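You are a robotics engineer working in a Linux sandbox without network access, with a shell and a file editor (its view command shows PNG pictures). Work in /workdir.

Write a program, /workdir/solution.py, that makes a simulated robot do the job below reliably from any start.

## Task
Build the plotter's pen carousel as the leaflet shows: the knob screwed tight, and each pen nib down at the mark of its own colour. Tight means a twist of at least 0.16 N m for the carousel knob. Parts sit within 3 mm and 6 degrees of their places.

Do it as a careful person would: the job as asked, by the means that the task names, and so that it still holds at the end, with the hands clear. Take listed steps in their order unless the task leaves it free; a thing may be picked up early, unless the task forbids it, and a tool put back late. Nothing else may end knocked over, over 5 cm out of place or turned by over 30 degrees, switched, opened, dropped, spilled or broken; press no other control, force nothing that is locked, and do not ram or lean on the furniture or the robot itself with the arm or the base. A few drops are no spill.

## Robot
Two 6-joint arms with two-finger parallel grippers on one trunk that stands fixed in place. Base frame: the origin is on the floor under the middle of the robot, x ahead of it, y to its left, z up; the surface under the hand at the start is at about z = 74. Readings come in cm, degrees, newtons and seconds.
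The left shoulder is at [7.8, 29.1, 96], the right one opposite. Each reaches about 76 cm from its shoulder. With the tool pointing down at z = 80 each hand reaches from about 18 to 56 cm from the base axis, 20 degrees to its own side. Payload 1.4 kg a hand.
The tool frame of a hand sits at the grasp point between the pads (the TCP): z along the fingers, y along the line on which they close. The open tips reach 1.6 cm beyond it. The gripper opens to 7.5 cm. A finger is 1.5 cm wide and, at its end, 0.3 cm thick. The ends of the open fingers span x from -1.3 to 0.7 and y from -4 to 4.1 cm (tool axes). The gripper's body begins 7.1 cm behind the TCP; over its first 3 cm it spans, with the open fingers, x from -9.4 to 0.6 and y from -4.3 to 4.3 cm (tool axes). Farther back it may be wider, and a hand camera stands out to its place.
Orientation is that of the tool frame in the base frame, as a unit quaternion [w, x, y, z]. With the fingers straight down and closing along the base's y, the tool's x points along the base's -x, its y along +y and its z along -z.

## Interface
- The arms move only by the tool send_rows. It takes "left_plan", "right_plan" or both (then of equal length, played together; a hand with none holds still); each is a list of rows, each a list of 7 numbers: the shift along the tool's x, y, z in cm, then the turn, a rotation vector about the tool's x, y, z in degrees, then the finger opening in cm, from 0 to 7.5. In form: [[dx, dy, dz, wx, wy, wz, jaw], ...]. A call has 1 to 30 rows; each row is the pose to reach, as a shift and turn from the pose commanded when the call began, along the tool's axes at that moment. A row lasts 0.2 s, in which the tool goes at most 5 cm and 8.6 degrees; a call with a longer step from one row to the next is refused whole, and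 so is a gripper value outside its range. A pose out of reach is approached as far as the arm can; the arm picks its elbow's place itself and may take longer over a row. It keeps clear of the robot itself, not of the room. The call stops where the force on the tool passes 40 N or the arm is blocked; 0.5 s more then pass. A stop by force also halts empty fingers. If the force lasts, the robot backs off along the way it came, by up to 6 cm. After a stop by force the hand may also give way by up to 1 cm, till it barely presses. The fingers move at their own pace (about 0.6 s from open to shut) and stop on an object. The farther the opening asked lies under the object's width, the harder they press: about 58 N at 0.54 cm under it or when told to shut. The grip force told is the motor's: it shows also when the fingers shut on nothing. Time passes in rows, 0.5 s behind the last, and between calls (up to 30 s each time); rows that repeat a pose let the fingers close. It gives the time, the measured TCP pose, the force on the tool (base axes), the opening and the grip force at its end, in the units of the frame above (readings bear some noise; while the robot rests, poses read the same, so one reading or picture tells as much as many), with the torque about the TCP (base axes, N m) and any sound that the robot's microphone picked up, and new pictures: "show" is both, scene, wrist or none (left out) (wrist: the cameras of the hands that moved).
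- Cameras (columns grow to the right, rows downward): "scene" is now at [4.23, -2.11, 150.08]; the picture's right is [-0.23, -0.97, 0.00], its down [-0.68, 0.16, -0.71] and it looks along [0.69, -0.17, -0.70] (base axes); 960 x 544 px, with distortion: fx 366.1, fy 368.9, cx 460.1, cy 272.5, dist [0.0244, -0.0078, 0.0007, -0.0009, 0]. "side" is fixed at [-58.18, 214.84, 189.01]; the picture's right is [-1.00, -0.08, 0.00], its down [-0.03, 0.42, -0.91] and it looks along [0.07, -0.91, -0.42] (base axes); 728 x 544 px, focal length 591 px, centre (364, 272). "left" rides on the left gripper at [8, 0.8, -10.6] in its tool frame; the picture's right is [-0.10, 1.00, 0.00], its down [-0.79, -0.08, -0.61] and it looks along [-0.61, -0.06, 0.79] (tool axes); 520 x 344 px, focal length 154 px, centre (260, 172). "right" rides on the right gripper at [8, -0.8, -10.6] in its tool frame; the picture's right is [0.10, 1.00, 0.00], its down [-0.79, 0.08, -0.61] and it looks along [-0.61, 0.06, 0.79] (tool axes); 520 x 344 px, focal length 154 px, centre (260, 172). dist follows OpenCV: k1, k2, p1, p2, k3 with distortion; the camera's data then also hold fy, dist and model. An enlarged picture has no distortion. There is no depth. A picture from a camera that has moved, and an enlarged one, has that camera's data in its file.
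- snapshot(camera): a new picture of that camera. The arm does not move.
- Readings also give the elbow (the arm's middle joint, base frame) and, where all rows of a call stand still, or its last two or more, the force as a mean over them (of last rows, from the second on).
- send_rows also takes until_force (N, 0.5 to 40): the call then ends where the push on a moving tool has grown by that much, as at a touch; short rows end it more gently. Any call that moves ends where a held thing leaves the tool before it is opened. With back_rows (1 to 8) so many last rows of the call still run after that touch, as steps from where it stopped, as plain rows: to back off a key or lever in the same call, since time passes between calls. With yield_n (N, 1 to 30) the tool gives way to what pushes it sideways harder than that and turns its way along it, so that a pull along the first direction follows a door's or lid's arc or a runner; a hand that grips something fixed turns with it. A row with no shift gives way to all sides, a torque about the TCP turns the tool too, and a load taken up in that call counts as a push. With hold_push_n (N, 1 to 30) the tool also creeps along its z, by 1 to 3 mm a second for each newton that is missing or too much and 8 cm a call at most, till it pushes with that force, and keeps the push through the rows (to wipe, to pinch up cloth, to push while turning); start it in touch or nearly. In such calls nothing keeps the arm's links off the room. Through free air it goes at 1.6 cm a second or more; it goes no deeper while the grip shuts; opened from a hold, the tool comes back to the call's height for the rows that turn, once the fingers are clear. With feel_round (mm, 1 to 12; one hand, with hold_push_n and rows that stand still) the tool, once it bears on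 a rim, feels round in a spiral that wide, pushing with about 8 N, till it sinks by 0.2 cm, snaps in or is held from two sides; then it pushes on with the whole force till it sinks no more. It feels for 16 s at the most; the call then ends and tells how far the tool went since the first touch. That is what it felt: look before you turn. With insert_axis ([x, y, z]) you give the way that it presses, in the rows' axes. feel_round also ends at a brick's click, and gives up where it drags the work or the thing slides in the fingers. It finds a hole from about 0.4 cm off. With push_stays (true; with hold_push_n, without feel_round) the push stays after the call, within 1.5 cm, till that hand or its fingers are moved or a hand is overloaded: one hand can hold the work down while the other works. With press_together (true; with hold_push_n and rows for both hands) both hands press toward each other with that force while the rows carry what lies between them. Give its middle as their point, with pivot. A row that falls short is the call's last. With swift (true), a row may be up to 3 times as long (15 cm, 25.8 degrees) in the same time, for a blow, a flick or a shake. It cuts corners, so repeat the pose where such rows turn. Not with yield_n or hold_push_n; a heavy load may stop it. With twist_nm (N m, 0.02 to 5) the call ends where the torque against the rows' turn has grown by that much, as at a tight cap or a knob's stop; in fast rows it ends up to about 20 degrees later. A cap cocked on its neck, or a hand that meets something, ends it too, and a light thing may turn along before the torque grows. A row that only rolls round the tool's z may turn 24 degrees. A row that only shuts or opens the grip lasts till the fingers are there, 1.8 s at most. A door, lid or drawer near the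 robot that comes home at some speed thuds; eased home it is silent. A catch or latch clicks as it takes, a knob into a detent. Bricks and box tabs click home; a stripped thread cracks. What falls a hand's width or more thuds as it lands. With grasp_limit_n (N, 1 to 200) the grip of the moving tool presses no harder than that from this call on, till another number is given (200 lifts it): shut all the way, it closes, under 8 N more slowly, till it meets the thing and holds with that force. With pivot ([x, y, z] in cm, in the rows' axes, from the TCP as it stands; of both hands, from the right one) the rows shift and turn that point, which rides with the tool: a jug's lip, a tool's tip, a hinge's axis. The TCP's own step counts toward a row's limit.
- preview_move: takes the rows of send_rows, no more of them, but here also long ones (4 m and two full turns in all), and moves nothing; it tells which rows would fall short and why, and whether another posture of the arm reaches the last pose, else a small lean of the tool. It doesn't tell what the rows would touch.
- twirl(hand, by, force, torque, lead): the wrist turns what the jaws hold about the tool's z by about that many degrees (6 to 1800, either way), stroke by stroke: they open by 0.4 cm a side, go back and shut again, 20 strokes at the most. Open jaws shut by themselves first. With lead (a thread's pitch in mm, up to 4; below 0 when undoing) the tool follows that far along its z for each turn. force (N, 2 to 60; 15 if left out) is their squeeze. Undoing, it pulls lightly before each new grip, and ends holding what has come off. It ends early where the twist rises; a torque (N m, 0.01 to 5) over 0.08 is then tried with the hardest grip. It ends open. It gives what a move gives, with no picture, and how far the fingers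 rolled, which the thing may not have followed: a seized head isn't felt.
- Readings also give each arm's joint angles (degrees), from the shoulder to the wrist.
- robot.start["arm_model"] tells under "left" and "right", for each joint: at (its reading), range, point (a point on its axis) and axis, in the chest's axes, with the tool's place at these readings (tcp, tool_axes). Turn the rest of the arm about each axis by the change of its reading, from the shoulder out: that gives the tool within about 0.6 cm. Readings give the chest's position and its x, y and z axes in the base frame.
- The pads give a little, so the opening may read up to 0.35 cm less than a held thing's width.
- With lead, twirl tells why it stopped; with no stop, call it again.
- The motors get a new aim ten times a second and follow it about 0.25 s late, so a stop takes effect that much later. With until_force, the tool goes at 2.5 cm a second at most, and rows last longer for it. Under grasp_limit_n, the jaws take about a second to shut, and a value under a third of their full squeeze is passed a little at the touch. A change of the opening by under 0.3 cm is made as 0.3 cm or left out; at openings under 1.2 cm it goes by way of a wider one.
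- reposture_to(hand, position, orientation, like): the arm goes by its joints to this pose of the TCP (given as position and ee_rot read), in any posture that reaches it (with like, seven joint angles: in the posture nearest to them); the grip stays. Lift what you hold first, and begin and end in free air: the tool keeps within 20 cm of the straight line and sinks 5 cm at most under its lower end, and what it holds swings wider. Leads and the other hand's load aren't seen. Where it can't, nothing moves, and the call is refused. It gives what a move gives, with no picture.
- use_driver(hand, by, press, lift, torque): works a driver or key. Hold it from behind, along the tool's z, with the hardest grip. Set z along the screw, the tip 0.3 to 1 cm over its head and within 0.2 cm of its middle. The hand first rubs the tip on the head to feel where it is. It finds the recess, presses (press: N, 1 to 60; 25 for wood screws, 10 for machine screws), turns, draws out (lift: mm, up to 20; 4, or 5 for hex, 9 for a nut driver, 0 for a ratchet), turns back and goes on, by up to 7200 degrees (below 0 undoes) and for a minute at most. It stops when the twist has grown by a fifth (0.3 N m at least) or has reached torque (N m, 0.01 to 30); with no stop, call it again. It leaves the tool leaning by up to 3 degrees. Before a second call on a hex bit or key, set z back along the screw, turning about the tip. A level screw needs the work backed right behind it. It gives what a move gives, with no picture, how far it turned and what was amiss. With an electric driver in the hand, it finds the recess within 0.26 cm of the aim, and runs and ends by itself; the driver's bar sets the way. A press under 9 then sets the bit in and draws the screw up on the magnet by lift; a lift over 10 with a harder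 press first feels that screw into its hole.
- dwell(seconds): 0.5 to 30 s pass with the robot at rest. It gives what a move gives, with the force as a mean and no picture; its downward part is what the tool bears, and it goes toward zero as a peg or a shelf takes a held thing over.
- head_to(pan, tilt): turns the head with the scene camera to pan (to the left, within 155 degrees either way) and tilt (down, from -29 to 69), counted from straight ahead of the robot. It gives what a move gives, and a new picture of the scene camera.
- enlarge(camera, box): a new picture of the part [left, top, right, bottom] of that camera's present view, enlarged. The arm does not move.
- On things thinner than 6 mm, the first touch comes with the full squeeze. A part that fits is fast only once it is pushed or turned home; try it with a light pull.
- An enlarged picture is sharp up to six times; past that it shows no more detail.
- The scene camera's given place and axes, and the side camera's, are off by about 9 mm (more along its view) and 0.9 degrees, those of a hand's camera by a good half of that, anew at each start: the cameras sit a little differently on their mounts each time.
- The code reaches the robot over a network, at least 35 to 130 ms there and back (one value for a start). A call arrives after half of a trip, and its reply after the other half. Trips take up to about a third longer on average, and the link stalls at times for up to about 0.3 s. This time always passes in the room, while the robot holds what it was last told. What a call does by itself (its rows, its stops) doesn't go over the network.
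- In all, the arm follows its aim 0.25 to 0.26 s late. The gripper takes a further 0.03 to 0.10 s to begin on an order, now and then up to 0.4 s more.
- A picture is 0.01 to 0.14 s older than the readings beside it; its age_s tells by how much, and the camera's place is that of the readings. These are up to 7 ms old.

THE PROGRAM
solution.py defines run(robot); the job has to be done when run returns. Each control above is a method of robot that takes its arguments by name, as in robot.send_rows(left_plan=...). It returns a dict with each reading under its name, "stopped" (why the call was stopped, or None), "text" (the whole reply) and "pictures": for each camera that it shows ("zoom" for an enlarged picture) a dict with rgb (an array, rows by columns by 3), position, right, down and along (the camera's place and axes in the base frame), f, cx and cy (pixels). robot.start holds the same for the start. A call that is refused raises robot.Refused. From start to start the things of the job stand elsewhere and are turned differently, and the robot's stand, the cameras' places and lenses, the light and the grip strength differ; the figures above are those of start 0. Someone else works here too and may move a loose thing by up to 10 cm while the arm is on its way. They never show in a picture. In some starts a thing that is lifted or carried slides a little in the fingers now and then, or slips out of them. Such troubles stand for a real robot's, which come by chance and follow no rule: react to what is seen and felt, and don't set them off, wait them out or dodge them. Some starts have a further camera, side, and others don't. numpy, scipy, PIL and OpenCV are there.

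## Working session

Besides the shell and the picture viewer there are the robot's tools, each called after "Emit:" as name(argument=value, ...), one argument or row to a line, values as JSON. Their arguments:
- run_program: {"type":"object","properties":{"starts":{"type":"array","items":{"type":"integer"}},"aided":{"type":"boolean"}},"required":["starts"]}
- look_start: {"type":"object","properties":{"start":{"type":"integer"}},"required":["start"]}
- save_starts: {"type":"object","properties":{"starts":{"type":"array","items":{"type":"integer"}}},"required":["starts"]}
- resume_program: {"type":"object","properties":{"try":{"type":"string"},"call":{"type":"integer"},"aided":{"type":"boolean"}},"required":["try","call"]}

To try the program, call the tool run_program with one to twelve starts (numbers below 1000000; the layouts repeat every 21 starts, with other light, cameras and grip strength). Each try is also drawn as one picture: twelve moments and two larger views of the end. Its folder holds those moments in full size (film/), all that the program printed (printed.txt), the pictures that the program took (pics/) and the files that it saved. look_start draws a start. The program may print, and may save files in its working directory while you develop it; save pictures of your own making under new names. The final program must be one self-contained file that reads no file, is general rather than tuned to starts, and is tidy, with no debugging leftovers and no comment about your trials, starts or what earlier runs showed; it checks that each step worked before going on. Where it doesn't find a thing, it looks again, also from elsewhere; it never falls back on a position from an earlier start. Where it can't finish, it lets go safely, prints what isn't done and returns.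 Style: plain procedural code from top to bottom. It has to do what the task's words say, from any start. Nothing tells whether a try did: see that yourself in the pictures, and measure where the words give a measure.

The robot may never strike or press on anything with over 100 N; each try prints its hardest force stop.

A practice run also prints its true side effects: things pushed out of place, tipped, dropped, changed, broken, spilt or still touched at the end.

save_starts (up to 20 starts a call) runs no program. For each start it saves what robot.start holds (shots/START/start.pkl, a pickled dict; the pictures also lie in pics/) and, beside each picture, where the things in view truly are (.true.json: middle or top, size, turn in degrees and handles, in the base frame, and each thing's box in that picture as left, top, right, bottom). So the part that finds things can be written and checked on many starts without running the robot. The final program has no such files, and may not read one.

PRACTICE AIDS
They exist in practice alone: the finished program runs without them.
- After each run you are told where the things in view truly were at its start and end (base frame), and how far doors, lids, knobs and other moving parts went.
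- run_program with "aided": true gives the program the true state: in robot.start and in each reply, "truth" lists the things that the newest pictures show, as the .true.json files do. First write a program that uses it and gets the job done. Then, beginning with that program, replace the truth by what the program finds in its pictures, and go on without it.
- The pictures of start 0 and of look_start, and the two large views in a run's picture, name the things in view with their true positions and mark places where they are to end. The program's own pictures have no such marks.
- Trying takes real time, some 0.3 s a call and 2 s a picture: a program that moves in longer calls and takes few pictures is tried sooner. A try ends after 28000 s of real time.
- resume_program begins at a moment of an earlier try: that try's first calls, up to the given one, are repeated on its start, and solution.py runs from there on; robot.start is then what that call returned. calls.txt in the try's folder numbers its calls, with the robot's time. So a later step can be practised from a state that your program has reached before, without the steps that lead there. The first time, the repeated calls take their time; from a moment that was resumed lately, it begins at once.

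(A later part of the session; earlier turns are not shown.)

View /workdir/pics/a.png

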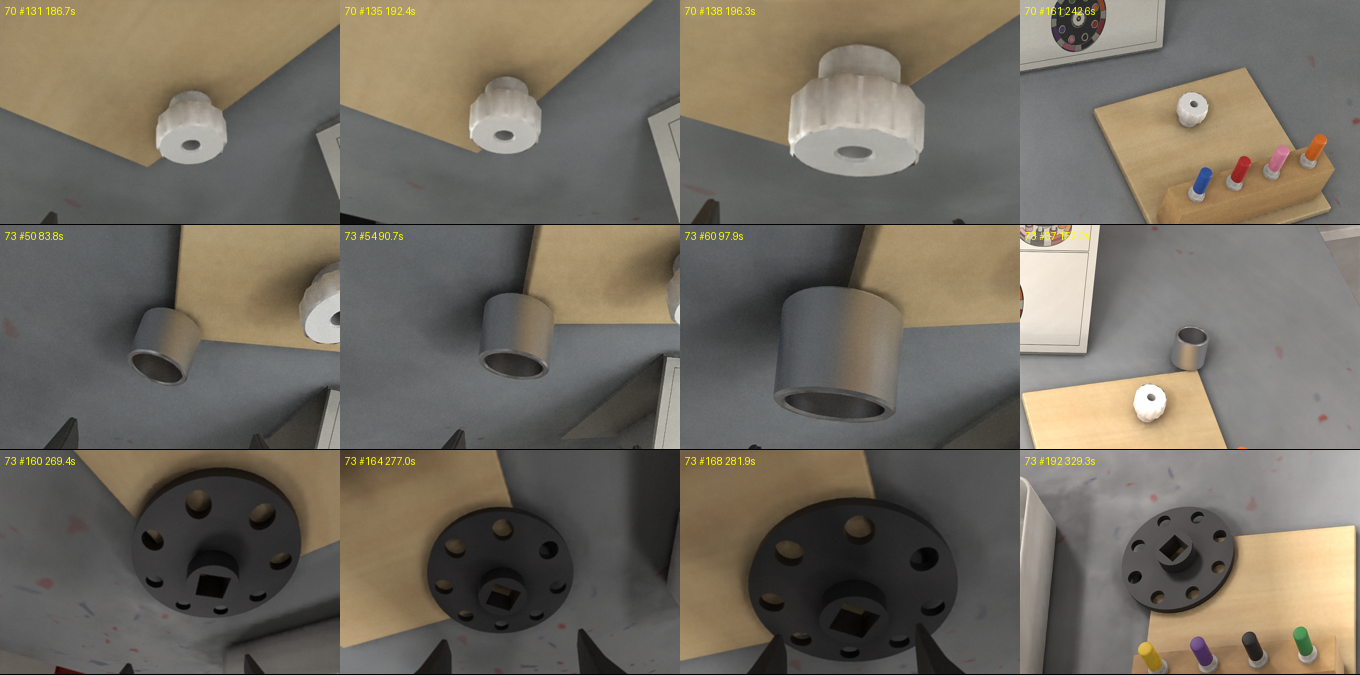

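```bash
cd /workdir && md5sum solution.py old/final_v9.py && python3 -m py_compile solution.py && wc -l solution.py && echo "--- file access / truth / dev leftovers:" && grep -nE "open\(|imread|imwrite|pickle|np\.load|np\.save|truth|TODO|debug|DEBUG" solution.py; echo "--- head:"; sed -n 1,40p solution.py; echo "--- tail:"; tail -n 70 solution.py
```

```text
b16891e06c4cb00de9f725bf26deb247  solution.py
b16891e06c4cb00de9f725bf26deb247  old/final_v9.py
1569 solution.py
--- file access / truth / dev leftovers:
--- head:
"""Builds the pen carousel: base, spacer tube, guide disc, knob, eight pens.

Every part is located by fitting its known outline to the edges in a picture.
The head camera finds the parts; the hand cameras guide each grasp and each
insertion, because the arms' own readings are too coarse for that.
Lengths are in cm, angles in degrees, poses are 4 x 4 matrices.
"""
from contextlib import suppress
from itertools import product

import cv2
import numpy as np
from numpy.linalg import inv, norm
from scipy.spatial.transform import Rotation

TABLE = 74.0
AREA = np.array([(24, -72, 76), (75, -72, 76), (75, 38, 76), (24, 38, 76)], float)   # where parts are sought
UP = np.array([0.0, 0.0, 1.0])
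HANDS = ("left", "right")
SIDE = {"left": 1, "right": -1}
KNOB_TORQUE = .24   # N m; tight is 0.16
TOUCH = 20          # N; ends a move among the parts
TRIES = 8           # for each step

# The marks on the base, anticlockwise from above, and the leaflet's pen order.
MARKS = ("black", "red", "orange", "yellow", "green", "blue", "purple", "pink")
PENS = ("red", "black", "yellow", "orange", "blue", "green", "pink", "purple")
STEPS = ("base", "tube", "disc", "knob") + PENS
TINT = {"red": (1, .26, .26), "orange": (1, .52, .17), "yellow": (1, .84, .24),
        "green": (.49, 1, .55), "blue": (.3, .54, 1), "purple": (.73, .49, 1),
        "pink": (1, .63, .76)}


# ---------------------------------------------------------------- geometry

def turn(vector):
    return Rotation.from_rotvec(np.asarray(vector, float), degrees=True).as_matrix()


def turn_vector(rotation):
--- tail:
            if lost:
                find_again(name)
            if name == "base":
                bring_base()
            else:
                fit_part(name)
                seated.append(name)
            return
        except (RuntimeError, state["robot"].Refused) as trouble:
            print(f"{title(name)}: {trouble}; looking again")
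            lost = True
    raise RuntimeError(f"the {title(name)} could not be set in place")


def check_pens():
    """Looks at the finished carousel from either side; gives the pens that are not seen in their cups."""
    doubtful = list(PENS)
    for hand in HANDS[::-1]:
        if doubtful:
            view_carousel(hand)
        for name in list(doubtful):
            scene[name] = scene["base"] @ shift(seat_of(name)[0])
            change, score = look_at(hand, [name], .6)
            if score > .33 and norm(middle(name, change @ scene[name]) - middle(name, scene[name])) < .5:
                doubtful.remove(name)
    return doubtful


def clear_away(hand):
    """Sets down what a hand still holds and takes it out of the way."""
    try:
        withdraw(hand)
        if arms[hand]["held"]:
            stage(hand)
        park(hand)
    except (RuntimeError, state["robot"].Refused) as trouble:
        print(f"The {hand} hand could not be cleared away: {trouble}")


def begin(robot):
    for record in (readings, arms, scene, seated, by_head, failed):
        record.clear()
    state.update({"robot": robot, "lenses": {}, "head error": np.eye(4)})
    readings.update(robot.start)
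    seated.append("base")
    for camera in ("scene",) + HANDS:
        shot = robot.start["pictures"][camera]
        state["lenses"][camera] = prepare(shot, camera_view(shot))
    for hand in HANDS:
        arms[hand] = {"mount": inv(read_pose(hand)) @ state["lenses"][hand]["view"], "calibrated": False,
                      "sag": 0.0, "twist": np.eye(3), "jaw": 7.5, "held": None, "hold": None, "width": 0.0}


def run(robot):
    begin(robot)
    try:
        calibrate_head()
        survey(("base", "disc") + PENS + ("knob", "tube"))
        place_racks()
        for name in STEPS:
            do_step(name)
        for name in check_pens():
            seated.remove(name)
            do_step(name, lost=True)
        print("The carousel is built.")
    except (RuntimeError, robot.Refused) as trouble:
        print(f"Stopped: {trouble}.")
        print("Not done:", ", ".join(title(name) for name in STEPS if name not in seated) or "the last check")
    for hand in HANDS:
        clear_away(hand)
```

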